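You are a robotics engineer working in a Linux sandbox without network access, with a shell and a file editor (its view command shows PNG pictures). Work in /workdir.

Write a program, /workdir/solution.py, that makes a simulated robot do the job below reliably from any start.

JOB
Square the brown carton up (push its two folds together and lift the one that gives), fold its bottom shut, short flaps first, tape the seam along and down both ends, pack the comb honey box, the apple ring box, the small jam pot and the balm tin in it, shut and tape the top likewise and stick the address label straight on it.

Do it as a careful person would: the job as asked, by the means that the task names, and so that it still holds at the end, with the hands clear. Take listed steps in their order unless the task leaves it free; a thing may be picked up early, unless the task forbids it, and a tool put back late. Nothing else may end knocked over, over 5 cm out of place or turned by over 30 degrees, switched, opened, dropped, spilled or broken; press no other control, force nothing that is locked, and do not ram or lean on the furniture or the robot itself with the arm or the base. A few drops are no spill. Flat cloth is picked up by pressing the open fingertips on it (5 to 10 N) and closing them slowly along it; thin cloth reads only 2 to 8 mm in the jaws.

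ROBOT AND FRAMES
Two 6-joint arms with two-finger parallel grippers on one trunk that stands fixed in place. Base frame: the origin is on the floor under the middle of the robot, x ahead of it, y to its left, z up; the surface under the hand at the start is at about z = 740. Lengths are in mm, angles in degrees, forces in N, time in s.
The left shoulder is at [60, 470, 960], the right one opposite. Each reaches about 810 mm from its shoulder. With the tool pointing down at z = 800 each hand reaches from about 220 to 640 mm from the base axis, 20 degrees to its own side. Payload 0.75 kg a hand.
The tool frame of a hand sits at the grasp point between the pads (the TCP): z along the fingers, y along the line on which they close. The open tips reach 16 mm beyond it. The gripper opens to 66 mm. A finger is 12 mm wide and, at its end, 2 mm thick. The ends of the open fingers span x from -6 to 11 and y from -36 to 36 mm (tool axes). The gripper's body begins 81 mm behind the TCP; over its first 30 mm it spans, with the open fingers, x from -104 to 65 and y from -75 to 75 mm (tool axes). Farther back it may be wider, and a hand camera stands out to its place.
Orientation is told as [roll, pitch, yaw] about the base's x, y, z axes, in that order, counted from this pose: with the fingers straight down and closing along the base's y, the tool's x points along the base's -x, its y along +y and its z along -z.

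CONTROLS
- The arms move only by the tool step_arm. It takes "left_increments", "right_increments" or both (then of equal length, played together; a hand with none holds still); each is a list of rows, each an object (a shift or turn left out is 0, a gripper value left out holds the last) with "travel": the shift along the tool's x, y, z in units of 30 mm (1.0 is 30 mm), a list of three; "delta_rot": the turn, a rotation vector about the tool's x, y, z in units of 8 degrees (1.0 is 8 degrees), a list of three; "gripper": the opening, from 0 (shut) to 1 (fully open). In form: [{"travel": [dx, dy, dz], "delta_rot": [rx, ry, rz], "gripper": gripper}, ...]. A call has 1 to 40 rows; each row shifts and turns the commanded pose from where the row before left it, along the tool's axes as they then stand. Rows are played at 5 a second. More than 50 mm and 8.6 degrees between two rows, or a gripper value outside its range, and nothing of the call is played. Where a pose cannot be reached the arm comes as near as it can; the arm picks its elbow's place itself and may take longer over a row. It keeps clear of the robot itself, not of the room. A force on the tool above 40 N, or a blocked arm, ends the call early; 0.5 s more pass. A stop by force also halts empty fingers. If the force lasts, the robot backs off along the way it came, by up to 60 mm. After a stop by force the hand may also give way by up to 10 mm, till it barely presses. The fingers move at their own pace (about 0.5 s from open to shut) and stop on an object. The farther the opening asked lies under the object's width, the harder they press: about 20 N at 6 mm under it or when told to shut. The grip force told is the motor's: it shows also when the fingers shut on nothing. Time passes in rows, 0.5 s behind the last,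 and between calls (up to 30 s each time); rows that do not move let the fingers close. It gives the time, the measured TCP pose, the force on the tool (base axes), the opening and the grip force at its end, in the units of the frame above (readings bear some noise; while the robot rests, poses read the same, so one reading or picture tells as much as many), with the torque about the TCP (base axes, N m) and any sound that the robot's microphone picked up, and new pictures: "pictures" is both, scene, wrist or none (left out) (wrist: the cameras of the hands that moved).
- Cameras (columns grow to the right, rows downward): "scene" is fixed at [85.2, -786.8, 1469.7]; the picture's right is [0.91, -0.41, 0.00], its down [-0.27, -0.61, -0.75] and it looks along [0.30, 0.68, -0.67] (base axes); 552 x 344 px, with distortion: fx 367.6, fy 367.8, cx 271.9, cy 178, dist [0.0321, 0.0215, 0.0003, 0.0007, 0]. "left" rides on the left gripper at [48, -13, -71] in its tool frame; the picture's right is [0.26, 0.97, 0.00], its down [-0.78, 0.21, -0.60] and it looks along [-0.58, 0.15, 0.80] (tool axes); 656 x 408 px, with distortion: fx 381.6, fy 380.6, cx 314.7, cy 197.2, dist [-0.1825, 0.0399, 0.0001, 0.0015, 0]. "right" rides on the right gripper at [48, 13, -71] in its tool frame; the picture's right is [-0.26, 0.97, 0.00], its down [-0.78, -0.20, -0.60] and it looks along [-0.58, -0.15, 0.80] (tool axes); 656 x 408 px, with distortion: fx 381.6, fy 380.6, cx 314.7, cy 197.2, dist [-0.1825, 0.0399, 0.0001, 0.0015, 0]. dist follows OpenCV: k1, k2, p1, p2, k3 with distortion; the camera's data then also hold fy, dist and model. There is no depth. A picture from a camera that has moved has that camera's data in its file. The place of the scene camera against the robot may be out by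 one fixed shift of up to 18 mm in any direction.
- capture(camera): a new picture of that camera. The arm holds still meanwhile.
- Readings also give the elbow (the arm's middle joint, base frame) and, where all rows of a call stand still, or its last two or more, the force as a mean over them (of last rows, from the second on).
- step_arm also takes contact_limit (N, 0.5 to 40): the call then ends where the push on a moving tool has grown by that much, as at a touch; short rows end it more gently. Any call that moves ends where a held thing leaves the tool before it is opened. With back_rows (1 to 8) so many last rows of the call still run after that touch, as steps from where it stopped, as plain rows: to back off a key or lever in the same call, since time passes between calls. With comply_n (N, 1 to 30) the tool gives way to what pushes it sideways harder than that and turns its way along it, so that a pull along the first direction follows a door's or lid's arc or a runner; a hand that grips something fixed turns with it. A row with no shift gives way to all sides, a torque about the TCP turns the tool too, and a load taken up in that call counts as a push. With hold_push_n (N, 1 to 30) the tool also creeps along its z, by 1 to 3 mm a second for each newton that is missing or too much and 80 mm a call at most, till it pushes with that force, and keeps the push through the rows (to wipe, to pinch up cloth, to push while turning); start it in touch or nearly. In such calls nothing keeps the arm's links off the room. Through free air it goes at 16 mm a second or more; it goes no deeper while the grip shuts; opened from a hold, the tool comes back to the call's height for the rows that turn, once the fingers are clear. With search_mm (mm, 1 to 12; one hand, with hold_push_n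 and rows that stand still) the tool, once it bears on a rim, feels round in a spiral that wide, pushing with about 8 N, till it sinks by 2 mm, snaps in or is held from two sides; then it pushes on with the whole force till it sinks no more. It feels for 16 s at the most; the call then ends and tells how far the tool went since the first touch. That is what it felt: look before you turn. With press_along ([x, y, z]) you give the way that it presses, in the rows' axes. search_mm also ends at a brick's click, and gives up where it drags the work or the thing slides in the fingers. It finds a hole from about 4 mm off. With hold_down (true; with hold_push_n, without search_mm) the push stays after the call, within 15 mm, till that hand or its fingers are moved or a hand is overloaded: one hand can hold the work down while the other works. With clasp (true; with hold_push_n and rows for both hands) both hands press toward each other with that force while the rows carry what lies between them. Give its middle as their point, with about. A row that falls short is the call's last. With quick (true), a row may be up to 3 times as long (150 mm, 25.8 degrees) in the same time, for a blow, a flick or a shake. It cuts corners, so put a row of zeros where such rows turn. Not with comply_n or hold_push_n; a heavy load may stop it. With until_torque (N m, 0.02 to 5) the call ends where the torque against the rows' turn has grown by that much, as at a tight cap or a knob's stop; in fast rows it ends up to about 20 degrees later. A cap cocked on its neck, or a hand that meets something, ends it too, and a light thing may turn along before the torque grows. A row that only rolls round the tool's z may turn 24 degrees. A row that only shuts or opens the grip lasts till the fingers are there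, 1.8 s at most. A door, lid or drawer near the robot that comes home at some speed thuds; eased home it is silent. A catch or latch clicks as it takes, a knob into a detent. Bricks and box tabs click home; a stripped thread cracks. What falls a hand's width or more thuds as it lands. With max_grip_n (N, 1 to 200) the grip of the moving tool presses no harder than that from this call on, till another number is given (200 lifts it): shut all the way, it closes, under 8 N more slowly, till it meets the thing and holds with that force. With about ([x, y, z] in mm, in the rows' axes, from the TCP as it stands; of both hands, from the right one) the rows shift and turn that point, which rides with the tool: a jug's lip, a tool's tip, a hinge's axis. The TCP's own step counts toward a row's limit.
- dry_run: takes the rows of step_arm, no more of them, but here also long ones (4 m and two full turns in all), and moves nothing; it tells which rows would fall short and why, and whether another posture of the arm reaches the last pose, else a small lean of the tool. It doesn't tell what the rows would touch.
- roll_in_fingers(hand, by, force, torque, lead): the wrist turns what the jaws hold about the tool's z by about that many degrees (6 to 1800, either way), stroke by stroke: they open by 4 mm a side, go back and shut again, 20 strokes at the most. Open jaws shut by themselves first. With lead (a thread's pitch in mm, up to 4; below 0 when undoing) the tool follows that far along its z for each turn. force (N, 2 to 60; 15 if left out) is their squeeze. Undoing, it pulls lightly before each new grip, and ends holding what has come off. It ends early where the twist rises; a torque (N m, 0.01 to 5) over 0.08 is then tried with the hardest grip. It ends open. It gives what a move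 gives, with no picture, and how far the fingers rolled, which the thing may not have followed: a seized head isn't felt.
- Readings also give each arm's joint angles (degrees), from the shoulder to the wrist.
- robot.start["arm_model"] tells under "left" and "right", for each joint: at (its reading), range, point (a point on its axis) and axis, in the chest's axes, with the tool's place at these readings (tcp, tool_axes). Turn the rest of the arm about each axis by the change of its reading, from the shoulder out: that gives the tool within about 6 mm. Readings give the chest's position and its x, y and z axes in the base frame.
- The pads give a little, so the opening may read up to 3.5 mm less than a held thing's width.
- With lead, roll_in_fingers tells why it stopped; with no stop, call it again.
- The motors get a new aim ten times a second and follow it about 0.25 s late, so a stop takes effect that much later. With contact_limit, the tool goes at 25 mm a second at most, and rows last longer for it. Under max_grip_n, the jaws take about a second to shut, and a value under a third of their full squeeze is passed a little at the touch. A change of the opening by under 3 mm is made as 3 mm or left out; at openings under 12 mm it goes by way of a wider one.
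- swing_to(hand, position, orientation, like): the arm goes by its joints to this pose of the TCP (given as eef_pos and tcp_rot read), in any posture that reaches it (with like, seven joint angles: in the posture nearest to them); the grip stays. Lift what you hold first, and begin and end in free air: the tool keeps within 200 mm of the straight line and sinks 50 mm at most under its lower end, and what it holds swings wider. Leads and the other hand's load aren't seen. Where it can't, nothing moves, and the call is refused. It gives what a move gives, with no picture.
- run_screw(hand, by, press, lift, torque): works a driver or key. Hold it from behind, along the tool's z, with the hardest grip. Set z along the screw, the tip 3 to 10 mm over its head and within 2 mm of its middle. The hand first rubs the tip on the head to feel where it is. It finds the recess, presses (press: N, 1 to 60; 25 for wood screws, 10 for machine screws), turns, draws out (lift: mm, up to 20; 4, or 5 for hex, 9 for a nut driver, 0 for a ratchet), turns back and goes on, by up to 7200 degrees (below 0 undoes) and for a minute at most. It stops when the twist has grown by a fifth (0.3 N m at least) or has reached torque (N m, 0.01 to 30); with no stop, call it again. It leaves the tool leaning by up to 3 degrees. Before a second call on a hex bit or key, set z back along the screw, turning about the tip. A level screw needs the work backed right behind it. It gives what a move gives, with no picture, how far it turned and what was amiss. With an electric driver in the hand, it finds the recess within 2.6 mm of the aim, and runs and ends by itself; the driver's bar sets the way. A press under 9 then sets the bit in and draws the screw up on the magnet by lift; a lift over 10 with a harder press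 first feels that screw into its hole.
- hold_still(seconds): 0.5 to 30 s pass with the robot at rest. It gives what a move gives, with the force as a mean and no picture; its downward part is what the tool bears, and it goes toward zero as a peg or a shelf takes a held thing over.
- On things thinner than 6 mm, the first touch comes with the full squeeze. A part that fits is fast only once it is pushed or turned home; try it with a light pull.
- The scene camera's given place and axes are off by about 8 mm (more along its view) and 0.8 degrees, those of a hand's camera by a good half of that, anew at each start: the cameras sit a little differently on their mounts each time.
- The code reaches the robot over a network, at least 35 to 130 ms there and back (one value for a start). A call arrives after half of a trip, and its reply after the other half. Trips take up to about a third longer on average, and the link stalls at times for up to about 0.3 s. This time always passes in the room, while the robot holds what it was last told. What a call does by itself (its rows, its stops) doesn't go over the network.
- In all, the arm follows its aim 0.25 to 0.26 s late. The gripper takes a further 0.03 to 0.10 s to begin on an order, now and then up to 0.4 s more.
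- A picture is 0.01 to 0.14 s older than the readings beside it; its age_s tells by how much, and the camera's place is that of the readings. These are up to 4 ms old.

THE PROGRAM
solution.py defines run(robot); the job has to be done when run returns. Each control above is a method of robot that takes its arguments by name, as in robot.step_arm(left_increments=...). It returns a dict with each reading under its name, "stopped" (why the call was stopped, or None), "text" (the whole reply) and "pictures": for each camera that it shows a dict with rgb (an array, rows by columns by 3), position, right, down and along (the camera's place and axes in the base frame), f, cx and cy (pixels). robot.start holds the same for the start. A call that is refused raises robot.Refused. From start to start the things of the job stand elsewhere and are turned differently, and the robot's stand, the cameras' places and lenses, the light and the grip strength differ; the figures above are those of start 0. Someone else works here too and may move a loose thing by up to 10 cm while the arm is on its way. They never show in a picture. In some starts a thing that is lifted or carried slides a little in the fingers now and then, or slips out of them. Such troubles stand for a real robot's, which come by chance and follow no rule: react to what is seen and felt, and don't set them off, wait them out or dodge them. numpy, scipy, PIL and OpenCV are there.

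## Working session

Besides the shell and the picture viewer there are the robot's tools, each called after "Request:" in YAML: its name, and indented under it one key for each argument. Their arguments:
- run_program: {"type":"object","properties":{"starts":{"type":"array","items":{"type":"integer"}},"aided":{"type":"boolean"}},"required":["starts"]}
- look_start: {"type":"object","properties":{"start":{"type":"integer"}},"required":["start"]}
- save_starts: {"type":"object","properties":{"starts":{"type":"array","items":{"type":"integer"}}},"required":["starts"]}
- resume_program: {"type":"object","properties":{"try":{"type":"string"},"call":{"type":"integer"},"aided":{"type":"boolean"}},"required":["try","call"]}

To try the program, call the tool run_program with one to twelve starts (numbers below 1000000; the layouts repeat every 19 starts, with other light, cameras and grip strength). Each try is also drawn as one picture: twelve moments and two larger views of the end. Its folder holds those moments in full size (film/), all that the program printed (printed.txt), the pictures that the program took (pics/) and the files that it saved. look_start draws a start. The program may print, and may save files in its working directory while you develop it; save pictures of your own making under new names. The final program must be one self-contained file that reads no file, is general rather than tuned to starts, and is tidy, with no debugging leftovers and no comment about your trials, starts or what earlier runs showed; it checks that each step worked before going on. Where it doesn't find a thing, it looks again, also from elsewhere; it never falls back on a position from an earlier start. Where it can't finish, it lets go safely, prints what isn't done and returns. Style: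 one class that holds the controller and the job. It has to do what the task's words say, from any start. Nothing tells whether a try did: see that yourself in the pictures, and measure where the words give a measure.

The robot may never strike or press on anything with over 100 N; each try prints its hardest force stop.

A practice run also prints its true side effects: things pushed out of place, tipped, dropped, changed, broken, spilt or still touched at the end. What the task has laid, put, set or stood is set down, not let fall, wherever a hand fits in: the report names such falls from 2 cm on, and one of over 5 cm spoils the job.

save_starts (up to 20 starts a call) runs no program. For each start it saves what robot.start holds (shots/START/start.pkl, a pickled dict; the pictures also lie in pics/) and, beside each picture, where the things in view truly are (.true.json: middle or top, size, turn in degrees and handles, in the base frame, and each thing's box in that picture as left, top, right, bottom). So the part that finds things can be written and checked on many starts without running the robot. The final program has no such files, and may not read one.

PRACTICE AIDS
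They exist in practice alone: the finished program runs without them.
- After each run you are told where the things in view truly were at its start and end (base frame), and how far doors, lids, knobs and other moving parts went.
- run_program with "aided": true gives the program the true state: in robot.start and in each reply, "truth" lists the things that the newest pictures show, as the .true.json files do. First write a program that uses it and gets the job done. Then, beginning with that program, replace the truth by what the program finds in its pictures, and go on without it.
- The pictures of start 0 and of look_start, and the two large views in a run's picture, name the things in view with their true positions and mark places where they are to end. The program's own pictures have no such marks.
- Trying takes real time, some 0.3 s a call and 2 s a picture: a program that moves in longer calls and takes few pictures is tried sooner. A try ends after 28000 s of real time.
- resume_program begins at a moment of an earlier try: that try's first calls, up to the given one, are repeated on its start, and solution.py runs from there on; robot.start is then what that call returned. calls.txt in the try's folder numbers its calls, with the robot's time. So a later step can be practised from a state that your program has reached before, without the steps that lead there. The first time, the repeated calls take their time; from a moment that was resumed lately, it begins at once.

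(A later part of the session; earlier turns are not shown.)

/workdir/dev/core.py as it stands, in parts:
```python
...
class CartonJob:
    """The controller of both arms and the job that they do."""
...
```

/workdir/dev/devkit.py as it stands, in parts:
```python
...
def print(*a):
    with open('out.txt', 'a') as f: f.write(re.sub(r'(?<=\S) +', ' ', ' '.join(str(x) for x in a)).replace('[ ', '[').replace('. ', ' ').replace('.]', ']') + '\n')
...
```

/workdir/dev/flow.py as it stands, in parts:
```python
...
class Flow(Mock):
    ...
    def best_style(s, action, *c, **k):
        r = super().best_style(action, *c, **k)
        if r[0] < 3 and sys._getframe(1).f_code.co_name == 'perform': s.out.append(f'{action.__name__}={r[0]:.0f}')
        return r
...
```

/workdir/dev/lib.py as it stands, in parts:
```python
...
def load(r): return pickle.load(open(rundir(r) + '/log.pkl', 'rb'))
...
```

View /workdir/v/m.png

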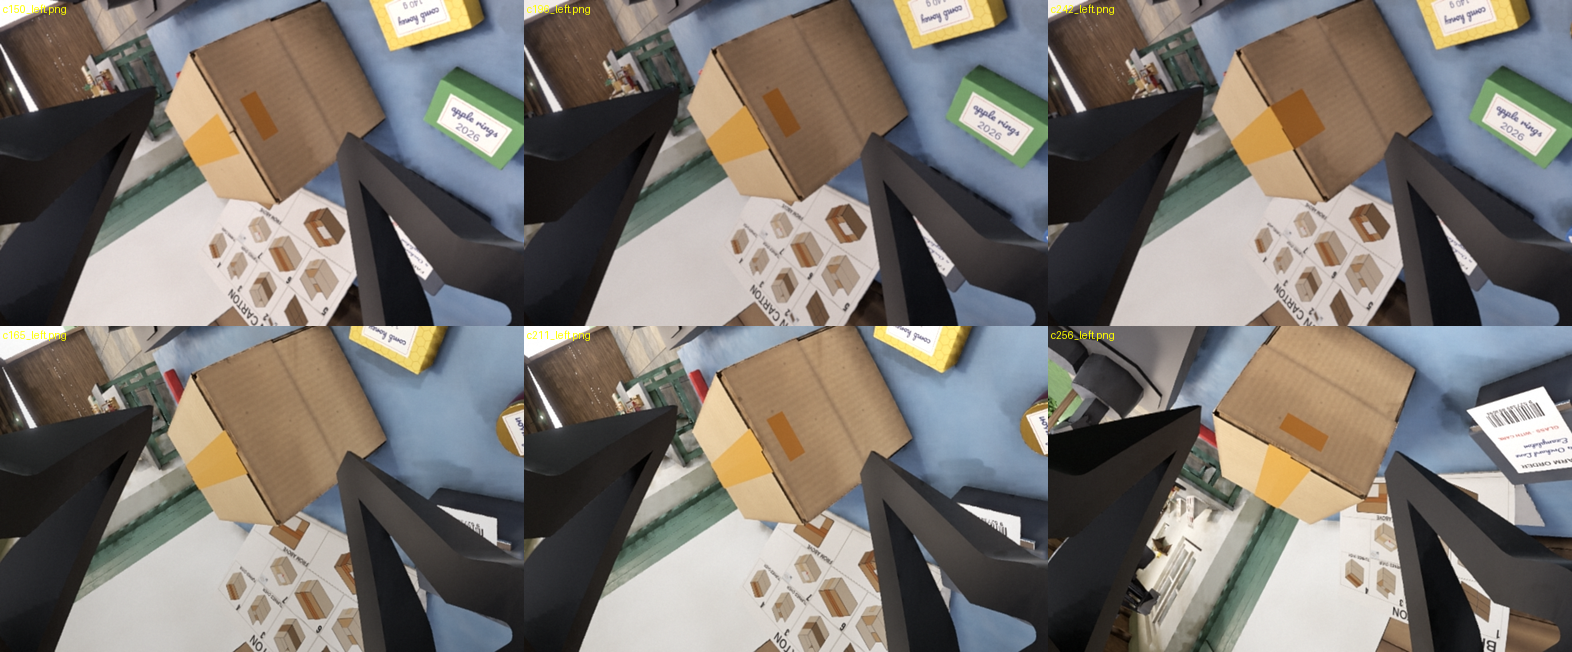

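```bash
cd /workdir; for d in runs/070_start*; do echo "-- $d"; grep -h "^  tape\|^  lags\| aim \|gun in hand" $d/out.txt | cut -c1-170 | awk '/ aim /{print; next} /lags/{print; getline; print; next} /^  tape/{print}'; done; cat dev/t76.py
```

```text
-- runs/070_start42
  #114 aim [-1 1 -2] [-1 -3 -1] seen [58 7 100] true [56 7 99] [53 90 51 90]
  lags -2,3,3 13,3,7 14,3,7r 10,-0,1 6,8,13rrr -2,-0,0rrr -8,1,-4 -7,4,5SrS -1,-0,-2 -3,2,1
  gun in hand [6 -5 -2] [-89 -16 3] g 22.5 
  tape 31 32 32 32 32 32 32 32 32 31 31 32 32 31 23 22
  #383 aim [-2 1 4] [-1 -2 -1] seen [60 13 98] true [62 15 97] [53 90 51 90]
  lags -2,4,1 11,3,4rr 7,-0,-1 8,9,13rrr -0,0,-1rrr -6,0,-5 -6,5,5SrS -1,-0,-2 -0,1,0
  gun in hand [8 -5 -7] [-86 -16 1] g 22.4 
  tape 32 32 32 33 33 33 33 32 33 32 32 35 28 27 23 21
-- runs/070_start52
  #134 aim [2 1 3] [-1 -2 -0] seen [58 11 103] true [60 13 101] [53 90 52 90]
  lags -3,3,3 12,3,6r 8,0,-0 4,8,13rrr -1,-0,2rrr -8,-0,-5 -7,3,4S -3,-0,-3 -4,-1,0
  gun in hand [4 1 -3] [-90 -12 0] g 22.0 
  tape 31 32 32 32 32 32 32 32 32 31 31 31 0 0 24 20
  #178 aim [1 2 5] [-1 -2 -0] seen [57 14 105] true [60 15 103] [90 90 90 90]
  lags -3,2,2 13,3,5 13,2,6r 9,-1,1r 5,7,13rrr -2,-0,1rrr -9,-1,-5 -8,2,8SrS -3,-0,-3 -4,2,1
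  gun in hand [6 2 -4] [-88 -12 -1] g 22.0 
  tape 31 32 31 32 32 32 33 33 32 31 31 31 0 30 24 20
  #224 aim [0 2 4] [-0 -2 -0] seen [57 12 104] true [59 14 103] [90 90 90 90]
  lags -2,1,2 11,2,6 13,3,5r 9,0,-0r 6,8,13rrr -3,0,-1rrr -8,-0,-4 -7,3,6SrS -2,1,-5 -3,2,-0
  gun in hand [8 1 -3] [-87 -12 -0] g 22.0 
  tape 31 31 31 32 32 32 32 32 31 31 31 32 0 29 24 20
  #465 aim [2 2 5] [-1 -1 -1] seen [59 11 104] true [60 12 102] [54 90 52 90]
  lags -1,5,4 11,4,4 13,5,6rr 9,1,1 5,11,14rr -1,1,-0rrr -23,-1,-9r -23,-0,-5r -16,6,10S -2,3,-2 -3,3,1
  gun in hand [3 0 0] [-90 -12 1] g 22.3 
  tape 31 31 31 32 32 32 32 32 32 32 32 34 29 28 23 23
-- runs/070_start59
  #145 aim [-2 -1 3] [-0 -1 -0] seen [59 5 100] true [59 6 99] [53 90 52 90]
  lags -3,1,2 16,1,7rrr 11,-2,1r 6,7,14rrr -4,-2,-0rrr -20,-4,-10r -20,-4,-6r -20,-4,-5r -25,-4,-11r -19,-4,-5rSr -4,-2,-3S -5,-1,2
  gun in hand [3 1 -2] [-90 -17 1] g 21.9 
  tape 28 29 30 31 31 32 32 32 31 31 31 31 27 26 22 20
-- runs/070_start60
  #123 aim [-2 1 3] [-0 -2 0] seen [56 8 99] true [56 9 98] [51 90 52 90]
  lags -1,2,2 16,0,6rr 12,-0,1r 7,7,14rrr -2,-0,-1rrr -15,-1,-10r -15,-2,-6r -15,-2,-6 -19,-2,-11r -10,2,2rS -4,1,0 -3,1,1
  gun in hand [3 -4 -2] [-90 -21 2] g 21.8 
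  tape 29 30 31 31 31 31 31 30 30 30 30 - 32 32 13 14
  #380 aim [-4 1 4] [-0 -2 -0] seen [65 7 96] true [60 10 97] [51 90 52 90]
  lags 2,1,2 17,2,4rr 13,-2,-1r 7,7,11rrr -0,-0,-2rrr -20,-2,-9r -20,-2,-5r -20,-2,-5 -24,-2,-10r -22,-2,-6r 1,1,-1rS 0,-1,0
  gun in hand [5 -3 -2] [-89 -20 2] g 22.0 
  tape 28 29 30 31 31 31 31 31 31 31 31 35 28 27 19 18
-- runs/070_start68
  #146 aim [-1 2 -1] [-1 -1 -0] seen [57 1 100] true [61 3 97] [54 90 52 90]
  lags -2,1,1 17,2,6rr 9,-1,0 5,7,14rrr -2,-1,-1rrr -13,-2,-6 -12,3,2SrS -4,-0,-0 -4,-0,1
  gun in hand [7 -1 0] [-87 -17 3] g 21.9 
  tape 6 32 32 33 33 32 33 32 32 31 32 32 30 30 23 24
  #379 aim [-3 3 1] [-1 -0 0] seen [54 2 98] true [60 5 99] [55 90 52 90]
  lags -4,4,3 12,3,4rr 8,-1,1 2,7,11rrr -3,-1,-1rrr -13,-1,-6 -13,-1,-3 -12,1,1SrS -4,-1,-0 -5,-0,1
  gun in hand [6 -1 -0] [-89 -17 3] g 21.9 
  tape 32 32 32 34 33 33 33 33 32 33 32 35 30 29 22 19
-- runs/070_start69
  #146 aim [-1 1 8] [-0 -1 0] seen [56 12 99] true [57 11 97] [53 90 51 90]
  lags -3,2,1 12,3,4 12,4,5r 8,1,-1 8,11,13rrr -2,1,-3rrr -7,1,-6 -7,4,6SrS -1,1,-3 -3,2,-1
  gun in hand [7 -3 -5] [-87 -14 -2] g 22.7 
  tape 27 28 29 30 30 30 30 30 30 30 30 30 25 25 25 23
  #386 aim [1 1 8] [0 -1 0] seen [58 10 99] true [61 10 98] [53 90 51 90]
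  lags -1,5,1 12,4,3r 8,2,-3 6,10,11rrr -2,2,-4rrr -7,0,-5 -5,5,4SrS -1,-0,-2 -2,2,-0
  gun in hand [5 -3 -3] [-89 -14 -0] g 22.6 
  tape 28 29 29 31 30 30 31 31 31 31 30 32 22 22 22 19
-- runs/070_start71
  #133 aim [1 -0 6] [-1 -1 -1] seen [60 8 103] true [58 9 101] [53 90 52 90]
  lags -2,2,4 19,3,7rr 13,-1,-0r 6,7,13rrr -1,-0,1rrr -16,-0,-5r -16,-1,-4r -16,-1,-4 -21,-3,-9r -18,-2,-5r -3,2,1S -3,2,1
  gun in hand [1 3 -4] [-92 -15 0] g 21.8 
  tape 28 30 30 31 31 31 32 31 31 30 30 33 28 28 22 22
  #367 aim [3 1 6] [1 -2 -0] seen [61 12 104] true [63 12 102] [54 90 51 90]
  lags 0,2,5 17,2,4rr 13,-0,1r 6,8,13rrr 1,-0,1rrr -14,-0,-0r -9,-1,-1r -8,3,8S 2,-1,-2 -1,-0,1
  gun in hand [2 1 -4] [-92 -12 -2] g 22.0 
  tape 29 30 31 32 31 32 32 31 32 32 31 34 23 23 23 21
-- runs/070_start72
  #155 aim [-1 -1 -3] [0 0 -0] seen [60 -3 101] true [61 1 99] [50 90 52 90]
  lags -2,2,1 12,4,6r 8,-1,-2 8,8,13rrr -2,0,-1rrr -10,1,-7 -7,5,6SrS -3,1,-1 -2,1,-1
  gun in hand [6 -3 4] [-88 -14 6] g 22.5 
  tape 26 28 30 30 31 31 32 31 31 31 31 32 33 31 23 22
  #400 aim [-2 -0 -4] [1 -3 0] seen [60 1 100] true [61 5 98] [90 90 90 90]
  lags 1,0,4 12,-0,6r 9,-2,-0 6,8,13rrr -2,-1,0rrr -8,-1,-4 -7,2,6SrS -2,-1,0 -2,-0,2
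  gun in hand [10 -4 -0] [-85 -13 5] g 22.8 
  tape 28 29 30 31 31 31 32 32 32 32 31 35 28 28 21 21
-- runs/070_start73
  #136 aim [1 -1 -5] [0 1 -1] seen [64 -8 103] true [66 -4 101] [51 90 53 90]
  lags -3,2,-0 15,0,6rr 11,-1,-0 7,7,15rrr -2,-2,-3rrr -20,-1,-10r -19,-1,-6rS -4,1,-1rS -2,1,-1
  gun in hand [2 2 6] [-91 -14 4] g 21.5 
  tape 30 31 32 31 31 32 32 32 32 31 31 31 30 30 26 25
  #386 aim [-2 -0 -2] [-0 0 -1] seen [62 -3 101] true [61 1 102] [50 90 53 90]
  lags 1,5,4 17,0,6rr 13,-2,-0r 6,8,12rrr -2,-1,-1rrr -21,-3,-9r -21,-3,-5r -21,-1,-5 -26,-3,-10r -17,2,4rS -2,-0,-1 -3,1,1
  gun in hand [4 -0 4] [-90 -12 4] g 22.0 
  tape 30 30 31 32 31 31 31 31 31 31 31 33 28 28 19 17
-- runs/070_start74
  #119 aim [-0 1 7] [0 -1 0] seen [55 10 100] true [59 13 97] [53 90 51 90]
  lags -4,2,1 14,3,4rr 9,-2,-1 6,7,11rrr -3,-1,-3rrr -11,-1,-6 -10,3,6SrS -4,1,-1 -3,-1,0
  gun in hand [8 -4 -5] [-87 -14 -2] g 22.7 
  tape 1 30 31 31 32 32 32 32 31 31 31 34 0 30 26 24
  #164 aim [1 1 8] [0 -3 0] seen [53 19 105] true [55 20 102] [90 90 90 90]
  lags -4,3,1 13,3,6rr 9,-1,-0 8,9,15rrr -2,-1,-3rrr -11,-1,-5 -11,2,4S -4,1,-5rS -4,0,1
  gun in hand [4 -2 -9] [-89 -16 -3] g 22.0 
  tape 30 30 31 32 32 32 32 32 31 31 31 35 1 30 26 25
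  #211 aim [-0 -0 8] [0 -3 -0] seen [58 18 103] true [56 19 103] [90 90 90 90]
  lags -3,4,3 12,3,4rr 8,-0,1 4,9,13rrr -5,-0,-2rrr -12,-1,-5 -11,0,2SrS -2,-0,-1 -3,-1,3
  gun in hand [4 -3 -8] [-90 -14 -4] g 22.5 
  tape 30 30 31 31 31 32 32 32 31 31 31 34 31 32 27 25
  #449 aim [1 1 7] [-0 -2 0] seen [55 13 102] true [58 15 99] [53 90 51 90]
  lags -4,4,3 11,3,4rr 8,-0,0 2,10,14rrr -2,0,-2rrr -6,-1,-4 -6,0,-3 -6,0,-3 -6,-0,-4 -5,0,-1 -3,-1,-0S -4,2,1
  gun in hand [4 -1 -6] [-90 -15 -2] g 22.0 
  tape 31 31 32 32 32 32 32 32 32 32 32 35 2 -0 23 23
  #512 aim [-1 1 7] [0 -3 1] seen [57 17 101] true [61 19 99] [90 90 90 90]
  lags -0,5,2 13,2,6r 9,-2,0 10,8,12rr -1,-1,-3rrr -10,-2,-5 -10,6,14SrS -4,-1,-2 -2,2,1
  gun in hand [17 -4 -7] [-78 -14 -2] g 22.7 
  tape 30 30 31 32 32 32 32 32 32 32 32 35 2 28 22 23
  #559 aim [-1 1 6] [0 -2 0] seen [56 16 102] true [58 16 99] [84 90 84 90]
  lags 0,3,3 13,1,4rr 9,-2,-0 8,9,13rrr -2,-3,-2rrr -6,-2,-1 -5,-1,-2 -4,-2,-3 -4,-1,-3 -4,-2,-1 -1,-1,0S -2,2,3
  gun in hand [6 -1 -5] [-88 -16 -2] g 22.0 
  tape 31 31 32 32 32 32 32 32 32 32 32 35 2 29 22 21
from lib import *
# true roller path during taping, from the truth in each reply
from scipy.optimize import least_squares
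for d in sorted(glob.glob('/workdir/runs/' + sys.argv[1])):
    D = pickle.load(open(d + '/log.pkl', 'rb')); o = ''
    for x in D['log']:
        T = x['T']; t = T.get('red tape gun'); r = x['rep']
        if not t or t['_n'] != x['n'] or 'right' not in x.get('tracks', []) or t['tilt'] < 70 or t['centre'][2] > 1075: continue
        a, b = T['left wall'], T['right wall']; u = unit(vec(*b['centre']) - a['centre']); org = (vec(*a['centre']) + b['centre']) / 2 + 51 * Z; Dk = np.column_stack([u, np.cross(Z, u), Z])
        c, h = [(vec(*p) - org) @ Dk for p in (t['centre'], t['handles'][0])]; lean = np.degrees(np.arctan2(c[0] - h[0], h[2] - c[2])) - np.degrees(np.arctan2(17, 94))
        G = turn(Y, -lean) @ frame(-Y, x=-Z); o += f" {(c + G @ ROLLER).round().astype(int)}l{lean:.0f}g{r['right_grip_width']}" + ''.join(w[0] for w in (r.get('heard') or '').split(', ') if w)
    print(d[-11:], re.sub(' +', ' ', o).replace('[ ', '['))
```

```bash
cd /workdir/dev; python3 t76.py "070_start*" | sed 's/\] *l/]l/g' | python3 -c "
import sys,re
for l in sys.stdin:
    p=re.findall(r'\[[^\]]*\]l-?\d+g[\d.]+[a-z]*',l)
    print(l[:12]); cur=''
    for q in p:
        x=int(q[1:].split()[0])
        if x<-100: cur+=' '+q
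        elif cur: print('   ',cur); cur=''
    if cur: print('   ',cur)
"
```

```text
070_start42 
     [-151 2 -6]l46g21.8rrr [-135 1 -13]l40g23.0 [-135 1 -29]l40g23.1srs
     [-152 -8 -8]l46g21.8rrr [-135 -9 -13]l40g23.0 [-135 -8 -29]l40g23.0srs
070_start52 
     [-151 -1 -5]l42g21.8rrr [-136 -2 -12]l36g22.9 [-135 -2 -27]l37g22.9s
     [-147 -1 -6]l42g21.8rrr [-135 -3 -15]l35g23.2 [-136 -3 -26]l35g23.2srs
     [-149 -3 -7]l42g21.8rrr [-136 -5 -13]l36g23.2 [-135 -4 -26]l36g23.2srs
     [-144 0 -3]l46g22.0rrr [-137 -10 -9]l41g22.6r [-137 -9 -29]l41g22.6r [-137 -6 -29]l40g22.6s
070_start59 
     [-151 -4 -3]l47g21.8rrr [-134 -8 -5]l43g21.9r [-134 -8 -26]l43g21.9r [-134 -8 -38]l43g21.9r [-134 -9 -12]l43g21.9r [-132 -9 -38]l43g21.9rsr
070_start60 
     [-149 -2 -3]l48g21.8rrr [-138 4 -6]l45g21.8r [-136 4 -25]l45g21.8r [-136 4 -37]l45g21.8 [-136 3 -12]l45g21.8r [-139 11 -32]l45g21.8rs
     [-149 -3 -2]l48g21.7rrr [-136 -9 -4]l44g21.9r [-135 -9 -24]l44g21.9r [-135 -9 -37]l43g21.9 [-135 -10 -11]l43g22.0r [-135 -10 -37]l43g22.0r
070_start68 
     [-146 3 -4]l46g21.7rrr [-135 -1 -11]l40g23.0 [-135 0 -29]l40g23.0srs
     [-148 -4 0]l48g21.7rrr [-135 -6 -6]l41g22.6 [-135 -6 -28]l41g22.6 [-136 -6 -37]l41g22.6srs
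070_start69 
     [-151 -3 -9]l46g21.8rrr [-135 -4 -16]l39g23.3 [-135 -5 -28]l40g23.3srs
     [-150 -5 -7]l47g21.8rrr [-135 -8 -12]l40g23.3 [-135 -7 -28]l40g23.5srs
070_start71 
     [-150 -1 -2]l47g21.8rrr [-135 0 0]l44g21.8r [-135 -1 -24]l44g21.8r [-135 -1 -36]l44g21.8 [-135 -2 -10]l43g21.8r [-136 1 -37]l44g21.8r
     [-141 -3 0]l44g21.8rrr [-131 -2 6]l42g21.8r [-136 -2 -26]l39g22.0r [-135 -2 -28]l40g22.0s
070_start72 
     [-149 -1 -6]l46g21.9rrr [-135 -2 -14]l40g23.2 [-135 -2 -28]l40g23.7srs
     [-147 -1 -4]l47g21.6rrr [-135 -3 -13]l39g23.5 [-135 -2 -28]l39g23.7srs
070_start73 
     [-148 -3 -7]l46g21.5rrr [-134 -6 -8]l43g21.5r [-136 -8 -31]l42g21.5rs
     [-148 -5 -2]l47g21.8rrr [-135 -11 -3]l43g21.8r [-133 -10 -24]l43g21.8r [-135 -10 -36]l43g21.8 [-137 -11 -12]l41g21.8r [-137 -6 -31]l42g22.0rs
070_start74 
     [-148 -2 -8]l46g21.8rrr [-136 -4 -14]l39g23.0 [-137 -3 -29]l39g23.2srs
     [-147 -3 -8]l44g21.8rrr [-136 -4 -13]l36g22.9 [-135 -4 -27]l37g23.0s
     [-151 -1 -6]l47g21.8rrr [-135 -5 -10]l41g22.5 [-136 -4 -29]l40g22.7srs
     [-148 -4 -7]l47g21.8rrr [-134 -5 -2]l45g22.0 [-134 -4 -26]l45g22.0 [-134 -4 -38]l45g22.0 [-136 -5 -10]l44g22.0 [-135 -4 -37]l44g22.0
     [-139 -3 -11]l47g21.8rrr [-136 -6 -23]l37g23.8 [-136 -5 -28]l39g23.8srs
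     [-149 -4 -6]l47g21.8rrr [-126 -5 1]l45g21.8 [-126 -4 -23]l45g22.0 [-126 -4 -37]l45g22.0 [-124 -4 -7]l45g22.0 [-124 -5 -35]l45g22.0
```

```bash
cd /workdir; cat dev/flow.py | head -120; cat src/h_flaps.py | head -80
```

```text
"""whole flow on the kinematic mock, per layout"""
import os; os.environ['OMP_NUM_THREADS'] = '1'
from mock import *
from multiprocessing import Pool
class Flow(Mock):
    def __init__(s, k):
        super().__init__(); s.jump = False; s.in_hand = None; s.places = {}; s.out = []; L = LAY[k]; s.mount = load('054_start18')['mount']
        s.goal = {h: vec(*SURVEY[h][-1]) for h in HANDS}; s.table = np.float32([[215, -830], [900, -830], [900, 420], [215, 420]])
        for n in PATTERNS:
            t = L.get({'tape gun': 'red tape gun', 'label feeder': 'address label'}.get(n, n))
            if t is None: t = dict(centre=[450, -620, 0], yaw=0) if n == 'tape gun' else dict(centre=[740, -280, 0], yaw=-90)
            p = np.r_[t['centre'][:2], t['yaw'] + 90 * (n in ('label feeder', 'leaflet'))]; s.note(n, p - 107 * turn(Z, p[2])[:, 0] * (n == 'leaflet'))
        s.note_carton(s.lying(*L['brown carton']['centre'][:2], L['brown carton']['yaw'], 2)); s.gun_home = None
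    def look(s, *a): return []
    def shot(s, n): return None
    def sight(s, name, shots, near=None): return 1, s.places[name].copy()
    def drag(s, n, p, d, *a): r = super().drag(n, p, d, *a); s.out.append(f"drag:{n}{d.round()}{np.round(a)}{'' if r else 'NO'}"); return r
    def opening(s, h): return max(2.5, super().opening(h))
    def fit_gun(s, shots): return GUN_GRIP
    def roll(s, *a, **k): super().roll(*a, **k); return ['rip'] * 3 + ['snap'] * (a[-1][0] < -100)
    def feel_down(s, *h):
        r = s.rehearsal; s.rehearsal = True; o = super().feel_down(*h); s.rehearsal = r; return o
    def fit_carton(s, shots, guess): return 999, 999, guess
    def nudge(s, *a):
        if not s.rehearsal: s.out.append('nudge')
        super().nudge(*a)
    def slide_gun(s, p):
        if np.abs(s.places['tape gun'] - p).max() > 12: s.out.append(f'slide{p.round().astype(int)}')
        return super().slide_gun(p)
    def pose(s, h): return s.goal_pose(h)
    def has(s, *a): return True
    def keeps(s, *a): return True
    def tape_signs(s, shots): return np.ones(16)
    def find_things(s): return True
    def label_on_carton(s, shots): return 1, 0
    def view(s, h, *a):
        r = super().view(h, *a)
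        if not r: s.out.append(f'noview:{h}')
        return r
    def grip(s, h, o, **k): return super().grip(h, 22 if o == 0 and sys._getframe(1).f_code.co_name == 'grip_gun' else o, **k)
    def best_style(s, action, *c, **k):
        r = super().best_style(action, *c, **k)
        if r[0] < 3 and sys._getframe(1).f_code.co_name == 'perform': s.out.append(f'{action.__name__}={r[0]:.0f}')
        return r
def one(k):
    cv2.setNumThreads(1); s = Flow(k); t = time.process_time()
    for n in ['square_carton', 'shut_and_tape_bottom', 'turn_carton_over', 'pack_goods', 'shut_and_tape_top', 'put_gun_back', 'label_carton'][:int(os.environ.get('N', 7))]:
        try: getattr(s, n)()
        except RuntimeError as e: s.out.append(f'FAIL {n} {e} {[f.name for f in traceback.extract_tb(e.__traceback__)][2:5]}'); break
        w = ' '.join(x for x in s.worst().split() if int(x.split('=')[-1].split('@')[0]) < -1) if False else s.worst2()
        if w: s.out.append(f'[{n}: {w}]')
    return f'{k}: ' + ' '.join(s.out) + f' {time.process_time() - t:.0f}s'
def worst2(s):
    import re
    return ' '.join(f'{a.strip()}={b}@{c}' for a, b, c in re.findall(r'([^=]+)=(-?\d+)@(\S+)', s.worst()) if int(b) < -4 * ('apart' in a) and not any(x in c for x in ('pick', 'take_', '_gun', 'set_down', 'drag', 'still')))
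Flow.worst2 = worst2
if __name__ == '__main__':
    for o in Pool(2).imap(one, [int(a) for a in sys.argv[1:]] or range(19)): print(o, flush=True)

    # ---------------------------------------------------------------- shutting the flaps

    @staticmethod
    def on_flap(heading, angle, out, along=0.):
        """A spot on the outside of the upper flap that folds toward heading, out from its crease, in the deck's frame."""
        reach, height = (87, 0) if heading % 180 else (122, -4)
        return turn(Z, heading) @ vec(out * sin(angle) - 2 * cos(angle) - reach, along, out * cos(angle) + 2 * sin(angle) + height)

    def crease_short_flaps(self, left_skew, right_skew):
        """Fold both short flaps in by pressing on their edges, which hardly shoves the carton."""
        def both(angle, press):
            slope, overlap = (np.interp(angle, (20, 40, 55, 70, 100), row) for row in ((-16, 0, 15, 25, 33), (26, 24, 22, 20, 18)))
            return [self.deck(*ski(self.on_flap(heading, angle, FLAP, askew) - press * Z, turn(Z, heading) @ turn(Y, slope) @ Z, heading + askew, 40, overlap))
                    for heading, askew in ((0, left_skew), (180, right_skew))]

        for hand, pose in zip(HANDS, both(0, -35)):
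            self.travel(hand, *pose)
        self.move(*both(0, -6))
        self.move_both([both(angle, press) for angle, press in ((0, 7), (8, 9), (16, 9), (25, 9), (40, 9), (55, 8), (70, 7), (82, 6), (94, 6))], speed=45)
        self.move_both([both(angle, -4) for angle in (80, 65, 50)] + [both(50, -70)], speed=90)
        self.note_carton(self.with_flaps(0, 47, 0, 47))

    def shut_flaps(self, left_skew, right_skew):
        """Hold both short flaps down, lever the front flap over them, fold the back flap, and keep the left hand on the seam."""
        def left(spot, press, pitch, opening=0, roll=0, skew=left_skew):
            return self.deck(*tip(spot - press * Z, pointing(skew, pitch, roll), opening, (8, 0, 17)))

        def corner(heading, angle, press, aside=0):
            roll = np.interp(angle, (16, 40, 55), (20, 8, 0))
            spot = self.on_flap(heading + 90, angle, FLAP, 117) - turn(Z, heading) @ vec(0, aside, press)
            return self.deck(*ski(spot, turn(Z, heading) @ turn(X, roll) @ turn(Y, -5) @ Z, heading + (right_skew if heading else left_skew), 0, 58))

        def lever(spot, press, pitch=68, opening=OPEN):
            return self.deck(*tip(spot - press * Z, pointing(-90, pitch, 90), opening, (3, -opening / 2 - 1, 17)))

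        def shorts(angle, press):
            return (left(self.on_flap(0, angle, np.interp(angle, (50, 90), (48, 31)), 30), press, 31, skew=max(left_skew, -12)),
                    lever(self.on_flap(180, angle, 62, 68), press))

        for hand, pose in zip(HANDS, shorts(45, -75)):
            self.travel(hand, *pose)
        self.move(*shorts(45, -5), speed=90)
        self.move_both([shorts(angle, press) for angle, press in ((60, 2), (75, 6), (90, 10))], speed=50)
        self.move(right=[lever(vec(60, -out, -2), 9, 68, opening) for out, opening in ((76, 56), (83, 46), (85, 38))], speed=25)
        self.move(right=[lever(vec(60, -85, -2), 9, pitch, opening) for pitch, opening in ((65, 30), (61, 22), (56, 14))], speed=25, spin=12)
        self.move(right=lever(vec(60, -85, -2), 9, 38, 14), spin=15)
        self.move([left(vec(-88, 30, 0), -75, 25, skew=max(left_skew, -12)), corner(0, 44, -25)], speed=90)
        self.move([corner(0, 44, -3), corner(0, 44, 12)], speed=40)
        self.move(right=[lever(vec(60, -out, up), 0, pitch, 44) for out, up, pitch in ((70, 0, 40), (35, 22, 50), (-5, 55, 62), (-20, 95, 76))], speed=70)
        self.move([corner(0, 60, 14), corner(0, 75, 14), corner(0, 90, 14, 14)], speed=50)
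        self.move(left(vec(-100, -50, 2), 22, 26, 0, 15), speed=50)
        self.note_carton(self.with_flaps(90, 90, 0, 90))
        self.travel('right', *corner(180, 0, -35))
        self.move(right=corner(180, 0, -6))
        self.move(right=[corner(180, angle, 15) for angle in (0, 8, 16, 25, 35, 45)], speed=45)
        self.move(right=[corner(180, 60, 13), corner(180, 75, 11), corner(180, 90, 10, 6)], speed=45)
        self.move([left(vec(-90, -14, 2), 12, 30, 0, 22), left(vec(-80, 0, 2), 14, 30, 28, 22), left(vec(-80, 0, 2), 32, 30, 28)], speed=40)
        self.shift('right', 90 * Z)
        self.shift('left', 90 * Z, speed=70)
        self.note_carton(self.with_flaps(*SPRUNG))

    def fold_flaps(self):
        """True once the long flaps lie over the short ones. They spring half open again till they are taped."""
        self.insist(self.set_upright)
        if self.carton.flaps[0, 1::2].min() < 30:
            self.perform(self.crease_short_flaps, LEFT_SKEWS, RIGHT_SKEWS)
            self.locate(*HANDS)
        self.perform(self.shut_flaps, LEFT_SKEWS, RIGHT_SKEWS)
        self.locate(*HANDS, or_else=[self.with_flaps(front, 55, back, 55) for front, back in ((0, 0), (50, 0))])
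        return self.carton.flaps[0].min() > 35
```

```bash
cd /workdir/dev; cat > t78.py <<'E'
from flow import *
def one(k):
    cv2.setNumThreads(1); s = Flow(k); out = []
    def perform(action, *c, **o):
        if action.__name__ == 'end_tape':
            out.append(' '.join(f'{l}:{s.best_style(action, c[0], (l,))[0]:.0f}' for l in (47, 50, 53, 56, 59)))
        return CartonJob.perform(s, action, *c, **o)
    s.perform = perform
    for n in ['square_carton', 'shut_and_tape_bottom', 'turn_carton_over', 'pack_goods', 'shut_and_tape_top']: getattr(s, n)()
    return k, out
for o in Pool(2).imap(one, [0, 14]): print(o, flush=True)
E
time python3 t78.py
```

```text
(0, ['47:11 50:11 53:11 56:8 59:-1', '47:5 50:6 53:4 56:4 59:3'])
(14, ['47:11 50:11 53:11 56:8 59:-1', '47:6 50:4 53:6 56:6 59:6'])
real	0m53.996s
user	1m18.372s
sys	0m0.367s
```

```bash
cd /workdir/dev; cat t75.py; timeout 500 python3 t75.py 2>&1 | tail -30 | cut -c1-330; cat t77.py; python3 t77.py | cut -c1-250 | tail -40
```

```text
from lib import *
for d in sorted(glob.glob('/workdir/runs/0[3-9]*')):
    try: D = pickle.load(open(d + '/log.pkl', 'rb'))
    except Exception: continue
    L = [x for x in D['log'] if 'left_eef_pos' in x['rep']]; o = ''
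    for a, x in zip(L, L[1:]):
        r = x['rep']; st = r.get('stopped') or ''
        for h in HANDS:
            if ('held thing' in st and h in st[:40] or 'thud' in (r.get('heard') or '')) and a['rep'][h + '_grip_width'] > 15 and r[h + '_grip_width'] < 15:
                o += f"\n   #{x['n']} {r['clock']:.0f}s {h} g{a['rep'][h + '_grip_width']}>{r[h + '_grip_width']} F{a['rep'][h + '_grasp_force']} from {np.round(a['rep'][h + '_eef_pos'])} at {np.round(r[h + '_eef_pos'])} {r.get('heard')} {st[8:18]}/{x['kw'].get(h + '_increments')}"
    if o: print(d[-12:], o)
   #569 1505s right g21.6>0.0 F32.6 from [ 451. -642.  765.] at [ 453. -641.  880.] None in row 9 (/9
   #639 1691s left g22.1>0.0 F0.1 from [ 347. -124.  951.] at [ 417. -105.  881.] thud /23
/059_start33 
   #126 367s right g37.5>13.2 F0.0 from [ 304. -279.  941.] at [ 316. -274.  940.] None in row 7 (/9
/059_start35 
   #131 374s right g38.0>14.2 F0.1 from [ 306. -296.  940.] at [ 318. -291.  937.] None in row 9 (/9
/064_start38 
   #72 228s right g38.0>13.0 F0.1 from [ 296. -286.  945.] at [ 308. -281.  946.] None in row 8 (/9
/064_start40 
   #151 408s right g37.6>12.2 F0.1 from [ 299. -299.  944.] at [ 311. -295.  945.] None in row 6 (/9
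/064_start42 
   #125 347s right g21.8>0.0 F21.3 from [ 361. -638.  766.] at [ 362. -636.  858.] None in row 6 (/9
/064_start45 
   #154 435s right g37.5>13.3 F0.0 from [ 303. -280.  944.] at [ 316. -276.  942.] None in row 7 (/9
/064_start53 
   #93 280s right g37.6>14.1 F0.1 from [ 299. -284.  943.] at [ 311. -279.  941.] None in row 9 (/9
/067_start42 
   #164 464s right g22.5>0.0 F20.9 from [ 400. -260. 1259.] at [ 372. -647.  897.] thud in row 32 /34
/070_start42 
   #82 245s right g38.1>13.9 F0.0 from [ 311. -295.  946.] at [ 324. -291.  943.] None in row 9 (/9
/070_start52 
   #102 322s right g38.0>13.6 F0.0 from [ 308. -277.  944.] at [ 320. -272.  941.] None in row 8 (/9
/070_start60 
   #90 281s right g38.0>12.7 F0.1 from [ 310. -288.  944.] at [ 324. -283.  944.] None in row 7 (/9
/070_start68 
   #113 340s right g38.0>12.7 F0.0 from [ 306. -283.  944.] at [ 318. -278.  941.] None in row 7 (/9
/070_start69 
   #115 369s right g38.2>13.6 F0.4 from [ 295. -279.  946.] at [ 308. -275.  945.] None in row 7 (/9
/070_start74 
   #476 1318s right g21.8>0.0 F25.3 from [ 434. -655.  862.] at [ 438. -660.  802.] None in row 5 (/6
from lib import *
D = load('070_start59'); s = CartonJob.__new__(CartonJob); s.__dict__.update(pickle.loads(D['marks']['pack_good']))
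L = {x['n']: x for x in D['log']}; T = L[276]['T']; tr = L[280]['tracks']['right']
p0, R0 = forward('right', rq(L[276]['rep'], 'right') + s.offset['right']); t = T['apple ring box']; print('hand', p0, 'box', t['centre'], t['size'], 'carton model', s.carton.middle, s.carton_yaw(), s.carton.flaps[0], s.carton.square)
print([(k, T[k]['centre'], T[k]['_n']) for k in ('left top flap', 'back top flap')])
pts = np.array([(x, y, z) for x in np.linspace(-44, 44, 12) for y in np.linspace(-26, 26, 8) for z in (-18, 18)]) @ turn(Z, t['yaw']).T + t['centre']; loc = (pts - p0) @ R0
B = s.boxes(s.things['carton'])
for i, q in enumerate(tr[:16]):
    p, R = forward('right', q + s.offset['right']); w = p + loc @ R.T
    print(i + 1, p.round(), R[:, 2].round(2), 'gap', round(s.gap(np.pad(w, ((0, 0), (0, 1))), B)), 'low', w[:, 2].min().round())
print(len(tr), L[277]['rep']['text'][:300]); print(L[277]['rep']['right_ft_force'], L[276]['rep']['right_ft_force'])
hand [286.1  21.8 850.1] box [289.0, 25.0, 838.0] [88.0, 52.0, 36.0] carton model [ 375.1 -205.   793. ] -68.74558974265126 [1.8 3.7 0.8 0.1] 91.50613604702036
[('left top flap', [324.0, -93.0, 882.0], 276), ('back top flap', [287.0, -239.0, 886.0], 276)]
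1 [281.  11. 874.] [-0. -0. -1.] gap 76 low 844.0
2 [275.  -1. 896.] [ 0.  0. -1.] gap 67 low 866.0
3 [269. -14. 917.] [-0. -0. -1.] gap 57 low 886.0
4 [262. -29. 936.] [ 0.  0. -1.] gap 47 low 906.0
5 [255. -44. 954.] [ 0.  0. -1.] gap 35 low 924.0
6 [248. -61. 971.] [-0. -0. -1.] gap 30 low 941.0
7 [240. -78. 987.] [ 0.  0. -1.] gap 36 low 957.0
8 [ 232.  -96. 1001.] [ 0.  0. -1.] gap 44 low 971.0
9 [ 247. -101. 1000.] [ 0.  0. -1.] gap 40 low 968.0
10 [ 262. -106.  998.] [ 0.  0. -1.] gap 37 low 965.0
11 [ 277. -112.  997.] [ 0.1  0.1 -1. ] gap 35 low 963.0
12 [ 292. -119.  996.] [ 0.1  0.1 -1. ] gap 32 low 961.0
13 [ 307. -126.  995.] [ 0.1  0.1 -1. ] gap 30 low 958.0
14 [ 321. -134.  994.] [ 0.1  0.1 -1. ] gap 32 low 957.0
15 [ 335. -143.  994.] [ 0.2  0.1 -1. ] gap 37 low 955.0
16 [ 348. -152.  993.] [ 0.2  0.1 -1. ] gap 40 low 954.0
25 clock: 763.1
left_eef_pos: [325.5, 199.9, 1099.7]
left_tcp_rot: [0.8, -14.9, -48.4]
left_ft_force: [0.0, -0.1, 0.9]
left_moment: [0.07, -0.03, -0.01]
left_grip_width: 65.9
left_grasp_force: 0.0
left_joint angles: [45.5, -5.8, 0.0, 90.4, -0.1, 80.5, -2.9]
left_elbow: [80.1, 449.0, 1263.9]
right_eef_p
[0.9, -0.7, 0.1] [0.1, -0.9, -6.5]
```

```bash
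cd /workdir/dev; timeout 500 python3 t75.py 2>&1 | grep -v "g3[78]\.[0-9]>1" | grep -B1 "#" | grep -v "^--" | cut -c1-200; python3 - <<'E'
from lib import *
D = load('070_start59')
for x in D['log']:
    if 273 <= x['n'] <= 281:
        r = x['rep']; print(x['n'], x.get('name'), r.get('clock'), r.get('right_eef_pos'), r.get('right_grip_width'), r.get('right_grasp_force'), r.get('heard'), (r.get('stopped') or '')[:200], x['T']['apple ring box']['centre'], x['T']['apple ring box']['tilt'], {k: v for k, v in x['kw'].items() if k not in ('position', 'orientation', 'like')})
E
tail -5 ../runs/070_start59/printed.txt | cut -c1-600
```

```text
/059_start26 
   #221 597s right g21.6>0.0 F33.1 from [ 438. -638.  766.] at [ 441. -636.  845.] None in row 5 (/9
   #569 1505s right g21.6>0.0 F32.6 from [ 451. -642.  765.] at [ 453. -641.  880.] None in row 9 (/9
   #639 1691s left g22.1>0.0 F0.1 from [ 347. -124.  951.] at [ 417. -105.  881.] thud /23
/064_start42 
   #125 347s right g21.8>0.0 F21.3 from [ 361. -638.  766.] at [ 362. -636.  858.] None in row 6 (/9
/067_start42 
   #164 464s right g22.5>0.0 F20.9 from [ 400. -260. 1259.] at [ 372. -647.  897.] thud in row 32 /34
/070_start74 
   #476 1318s right g21.8>0.0 F25.3 from [ 434. -655.  862.] at [ 438. -660.  802.] None in row 5 (/6
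273 None 752.8 [286.9, 9.6, 807.4] 65.9 0.0 None  [287.0, 27.0, 758.0] 0 {'pictures': 'wrist', 'right_increments': 1}
274 None 754.9 [287.2, 8.3, 773.2] 65.9 0.1 None  [287.0, 27.0, 758.0] 0 {'pictures': 'none', 'right_increments': 6}
275 None 757.5 [286.9, 8.6, 771.6] 51.2 7.7 None  [289.0, 25.0, 758.0] 0 {'pictures': 'none', 'right_increments': 5, 'max_grip_n': 9}
276 None 759.5 [287.1, 9.0, 851.8] 51.2 7.9 None  [289.0, 25.0, 838.0] 0 {'pictures': 'none', 'right_increments': 7}
277 None 763.1 [259.6, -118.7, 998.8] 27.0 0.1 thud stopped in row 11 (right hand): the held thing left the tool; the commanded pose is now the measured one [230.0, -101.0, 758.0] 0 {'pictures': 'none', 'right_increments': 25}
278 None 763.9 [259.6, -118.7, 998.7] 13.4 0.0 None  [230.0, -101.0, 758.0] 0 {'hand': 'left'}
279 None 764.8 [275.0, -124.3, 995.9] 0.0 22.2 None  [230.0, -101.0, 758.0] 0 {'hand': 'right'}
280 None 768.2 [424.3, -240.9, 989.4] 0.0 22.9 None  [230.0, -101.0, 758.0] 0 {'pictures': 'none', 'right_increments': 14}
281 None 770.3 [424.0, -241.4, 990.1] 65.9 0.0 None  [230.0, -101.0, 758.0] 0 {'pictures': 'none', 'right_increments': 5, 'max_grip_n': 200}
```

```bash
cd /workdir; sed -n 1,222p src/e_survey.py
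```

```text
    # ---------------------------------------------------------------- finding things

    def survey(self):
        """Look at the table from many sides. Gives the shots."""
        shots = []
        for index, (left, right) in enumerate(zip(SURVEY['left'], SURVEY['right'])):
            scene = index in (1, 7)
            self.move_joints(left, right, opening=OPEN, rest=2, pictures='both' if scene else 'wrist')
            shots += [self.shot(name) for name in HANDS + ('scene',) * scene]
        return shots

    def surface(self, shots, colour, xs, ys, z):
        """A level grid's share of a colour, blended from the shots that face it best; nan where none sees it."""
        spots = np.stack(np.meshgrid(xs, ys, [z], indexing='ij'), axis=-1)[:, :, 0]
        total, weights = np.zeros((2, len(xs), len(ys)), np.float32)
        for shot in shots:
            pixels, height = self.project(shot, spots), max(shot.eye[2] - z, 1)
            weight = self.sample(shot.seen, pixels) * (height ** 2 / ((spots - shot.eye) ** 2).sum(axis=2)) ** 3 * (300 / height) ** 2
            if weight.any():
                total += weight * COLOURS[colour](self.tones(shot, pixels))
                weights += weight
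        return np.where(weights > 1e-3, total / np.maximum(weights, 1e-3), np.nan)

    def match(self, shots, zones, middle, reach, yaws, step):
        """Where a pattern fits best, seen from above: a score from 0 to 1, and x, y and yaw.

        Each zone of the pattern has a height, a colour, a box that it fills and a box that it leaves out.
        """
        half = int(max(np.hypot(*(np.abs(zone[2][:2]) + zone[2][2:4])) for zone in zones) / step) + 1
        xs, ys = (centre + step * np.arange(-int(far / step) - half, int(far / step) + half + 1) for centre, far in zip(middle, reach))
        views = [np.nan_to_num(self.surface(shots, colour, xs, ys, TABLE + height), nan=.25) for height, colour, _, _ in zones]
        cells = np.stack(np.meshgrid(*[np.arange(-half, half + 1.) * step] * 2, indexing='ij'), axis=-1)
        best = -1., None
        for yaw in yaws:
            local, score = cells @ turn(Z, yaw)[:2, :2], 1.
            for view, (_, _, fills, spares) in zip(views, zones):
                mask = ramp(beyond(local, *fills), step / 2, -step / 2) * (ramp(beyond(local, *spares), -step / 2, step / 2) if spares else 1)
                score = score * np.maximum(cv2.matchTemplate(view, (mask / mask.sum()).astype(np.float32), cv2.TM_CCORR), .01)
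            i, j = np.unravel_index(score.argmax(), score.shape)
            if score[i, j] > best[0]:
                best = float(score[i, j]), vec(xs[half + i], ys[half + j], yaw)
        return best[0] ** (1 / len(zones)), best[1]

    def sight(self, name, shots, near=None):
        """How surely a thing is seen, from 0 to 1, and its place (x, y, yaw): anywhere in its area or near a known place."""
        zones, yaws, area = PATTERNS[name]
        _, place = self.match(shots, zones, *(area if near is None else (near[:2], (125, 125))), range(*yaws, 8), 3.)
        return self.match(shots, zones, place[:2], (9, 9), place[2] + np.arange(-7, 7.1), 1.)

    def find(self, name, shots, near=None):
        """The place of a thing; None if it isn't seen."""
        score, place = self.sight(name, shots, near)
        return place if score > .5 else None

    def find_table(self, shots):
        """The outline of the table's top."""
        share = self.surface(shots, 'table', np.arange(100, 1000, 5.), np.arange(-1000, 600, 5.), TABLE)
        patches = cv2.morphologyEx((np.nan_to_num(share) > .5).astype(np.uint8), cv2.MORPH_OPEN, np.ones((7, 7)))
        return cv2.convexHull((np.argwhere(patches) * 5 + (100, -1000)).astype(np.float32))

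    def on_table(self, place):
        """How far a place is from the table's edge; below zero beyond it."""
        return cv2.pointPolygonTest(self.table, (float(place[0]), float(place[1])), True)

    @staticmethod
    def solids(name, place):
        """The boxes that a thing fills at a place."""
        if name in GOODS:
            length, width, height = GOODS[name]
            parts = [block((-length / 2, length / 2), (-width / 2, width / 2), (0, height))]
        elif name == 'tape gun':
            parts = [block((-17, 93), (-48, 63), (0, 60)), block((93, 154), (-63, 5), (0, 58)), block((-154, -17), (-30, -4), (0, 49))]
        elif name == 'label feeder':
            parts = [block((-33, 86), (-61, 61), (0, 76))]
        else:
            parts = [vec(107, 0, 132) + block((-20, 0), (-215, 215), (-160, 165)) @ turn(Y, 33).T]
        return [vec(*place[:2], TABLE) + part @ turn(Z, place[2]).T for part in parts]

    def note(self, name, place):
        self.places[name] = vec(*place)
        self.things[name] = self.solids(name, place)

    def view(self, hand, target, heading, elevation, distance):
        """Take a hand's camera to where it sees a target from about this side and height. Gives its shots: one, or none."""
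        here, partner, options = self.goal[hand] + self.offset[hand], HANDS[hand == 'left'], []
        other, obstacles = self.arm_balls(partner, self.goal[partner] + self.offset[partner], self.opening(partner)), self.obstacles()
        for swing, rise, far, roll in itertools.product((0, 25, -25, 50, -50), (0, 12, -12, 25), (1, .8, 1.2), range(0, 360, 30)):
            looking = turn(Z, heading + swing) @ turn(Y, -elevation - rise) @ frame(-X, x=Y)
            axes = looking @ turn(Z, roll) @ turn(X, -8) @ self.mount[hand][1].T
            q = inverse(hand, target - looking[:, 2] * distance * far - axes @ self.mount[hand][0], axes)
            if joint_margin(q) > 10:
                options.append((abs(swing) + 1.5 * abs(rise) + 90 * abs(far - 1) + .2 * np.abs((q - here) * JOINT_WEIGHT).sum(), tuple(q)))
        roomy = (q for _, q in sorted(options) if self.room(vec(*q), self.arm_balls(hand, q, OPEN), obstacles, other) > 18)
        for q in itertools.islice(roomy, 4):
            try:
                self.travel(hand, *forward(hand, q), None if self.load[hand] else OPEN, rest=2, pictures='wrist')
                return [self.shot(hand)]
            except RuntimeError:
                continue
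        return []

    def view_from_above(self, spot, heading=180):
        """A steep look at a spot on the table, with the free hand on its side."""
        hand = min(HANDS, key=lambda hand: np.linalg.norm(shoulder(hand)[:2] - spot[:2]) + 2000 * bool(self.load[hand]))
        return self.view(hand, vec(*spot[:2], TABLE + 40), heading, 68, 320)

    def search(self, name, shots=()):
        """Find and note a thing: in the given shots, else in new ones of its last place, else all over the table."""
        last, shots = self.places.get(name), list(shots)
        place = self.find(name, shots, last) if shots else None
        for heading in () if last is None else (180, 90, -90):
            if place is None:
                shots += self.view_from_above(last, heading)
                place = self.find(name, shots[-1:], last) if heading == 180 else self.find(name, shots, last)
        for spot in itertools.product((350, 560), (300, 50, -200, -450, -700)):
            if place is None:
                place = self.find(name, self.view_from_above(spot) + self.look('scene'))
        if place is None:
            raise RuntimeError(f'the {name} is nowhere to be seen')
        self.renote(name, place)

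    def renote(self, name, place):
        """Note a new sighting; a good that looks alike from several sides keeps the turn that is nearest to its last."""
        if name in GOODS and name in self.places:
            last = self.places[name][2]
            place[2] = last + (wrap(place[2] - last, 180) if GOODS[name][0] > GOODS[name][1] else 0)
        self.note(name, place)

    def still_there(self, name, hand):
        """Look at a thing just before taking it. False if it isn't where the hand was going."""
        last, shots = self.places[name], self.look(hand, *['scene'] * (name == 'label feeder'))
        score, place = self.sight(name, shots, last)
        if score <= .6:
            score, place = self.match(shots, PATTERNS[name][0], last[:2], (30, 30), last[2:], 2.)
        if score < .3 or np.linalg.norm(place[:2] - last[:2]) > (10 if score > .6 else 14):
            self.shift(hand, 60 * Z)
            self.search(name)
            return False
        if score > .6:
            self.renote(name, place)
        return abs(wrap(self.places[name][2] - last[2])) < 8

    # ---------------------------------------------------------------- keeping track of the carton

    @staticmethod
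    def shape(middle, axes, square, flaps):
        return SimpleNamespace(middle=middle, axes=axes, square=square, flaps=np.array(flaps, float))

    def lying(self, x, y, yaw, square):
        """The open carton lying on its front wall, whose middle is at x and y."""
        middle = vec(x, y, TABLE + 3.5) + turn(Z, yaw) @ vec(cos(square), 0, sin(square)) * WIDTH / 2
        return self.shape(middle, turn(Z, yaw), square, np.zeros((2, 4)))

    def changed(self, **changes):
        return self.shape(**{**vars(self.carton), **changes})

    def with_flaps(self, front, right, back, left):
        return self.changed(flaps=[(front, right, back, left), self.carton.flaps[1]])

    def note_carton(self, carton):
        self.carton = carton
        self.things['carton'] = self.carton_solids(**vars(carton))

    def carton_yaw(self):
        return np.degrees(np.arctan2(self.carton.axes[1, 0], self.carton.axes[0, 0]))

    def rough_shift(self, shots, carton):
        """The shift and turn of a carton that put the most of it on card and the least on the bare table."""
        middle, spots = carton.middle, np.array(self.carton_solids(**vars(carton)))
        spots = np.vstack([.9 * spots + .1 * spots.mean(axis=1, keepdims=True), (spots + spots[:, [2, 3, 6, 7, 0, 1, 4, 5]]) / 2]).reshape(-1, 3)
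        shifts = np.array(list(itertools.product(range(-120, 121, 12), range(-120, 121, 12), [0])))
        votes = [cv2.GaussianBlur(((card - 1.5 * table) * shot.seen).astype(np.float32), (0, 0), 3)
                 for shot in shots for card, table, _ in [self.card_on_table(shot)]]
        best = -np.inf, None
        for spin in range(-30, 31, 6):
            points = middle + (spots - middle) @ turn(Z, spin).T + shifts[:, None]
            score = sum(self.sample(vote, self.project(shot, points)).mean(axis=1) for shot, vote in zip(shots, votes))
            score = score - np.linalg.norm(shifts, axis=1) / 900 - abs(spin) / 300
            best = max(best, (score.max(), (*shifts[score.argmax(), :2], spin)), key=lambda option: option[0])
        return vec(*best[1])

    def fit_carton(self, shots, guess):
        """Fit a guess of the carton to the shots: how many spots of its outline agree, how many are in view, and the carton."""
        def shape(numbers):
            height = TABLE + 3.5 + WIDTH / 2 * sin(numbers[3]) if guess.axes[2, 2] > .5 else guess.middle[2]
            return self.shape(vec(*numbers[:2], height), turn(Z, numbers[2]) @ guess.axes, numbers[3], numbers[4:].reshape(2, 4))

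        shut = guess.flaps > 85
        start = np.r_[guess.middle[:2], 0, guess.square, guess.flaps.ravel()]
        spread = np.r_[30, 30, 10, .5 if shut.any() or guess.square < 5 else 12, np.where(shut, .5, [[14], [5]]).ravel()]
        numbers, agree, in_view = max((self.fit(shots, lambda numbers: self.carton_solids(**vars(shape(numbers))), start + np.pad(shift, (0, 9)),
                                                spread, self.card_on_anything, (28, 18, 10, 5, 3))
                                       for shift in (np.zeros(3), self.rough_shift(shots, guess))), key=lambda result: result[1])
        return agree, in_view, shape(np.r_[numbers[:4], np.where(shut.ravel(), 90, np.minimum(numbers[4:], 84))])

    def recognise(self, shots, enough, or_else=()):
        """Note how the shots show the carton: about as expected, or else. False if too little of its outline fits."""
        agree, in_view, carton = max((self.fit_carton(shots, guess) for guess in (self.carton, *or_else)), key=lambda fit: fit[0])
        if agree > enough * max(in_view, 100):
            self.note_carton(carton)
        return self.carton is carton

    def locate(self, *hands, or_else=()):
        """Look at the carton with all cameras, those of these hands taken to a good view, and note how it is. Gives the shots."""
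        shots = []
        for elevation, enough in ((52, .5), (72, .36)):
            for hand in hands:
                shots += self.view(hand, self.carton.middle + 20 * Z, 105 if hand == 'left' else -105, elevation, 430)
            shots += self.look('scene', *(hand for hand in HANDS if hand not in hands))
            if self.recognise(shots, enough, or_else):
                return shots
        raise RuntimeError('the carton is not as it should be')

    def carton_moved(self):
        """Look at the carton just before touching it. True if it isn't where the hands were going."""
        old = self.carton
        agree, in_view, new = self.fit_carton(self.look('scene', *HANDS), old)
        if agree > .4 * in_view and np.abs(np.array(self.carton_solids(**vars(new))) - self.things['carton'])[::3].max() < 8:
            return False
        self.locate(*HANDS)
        return True
```

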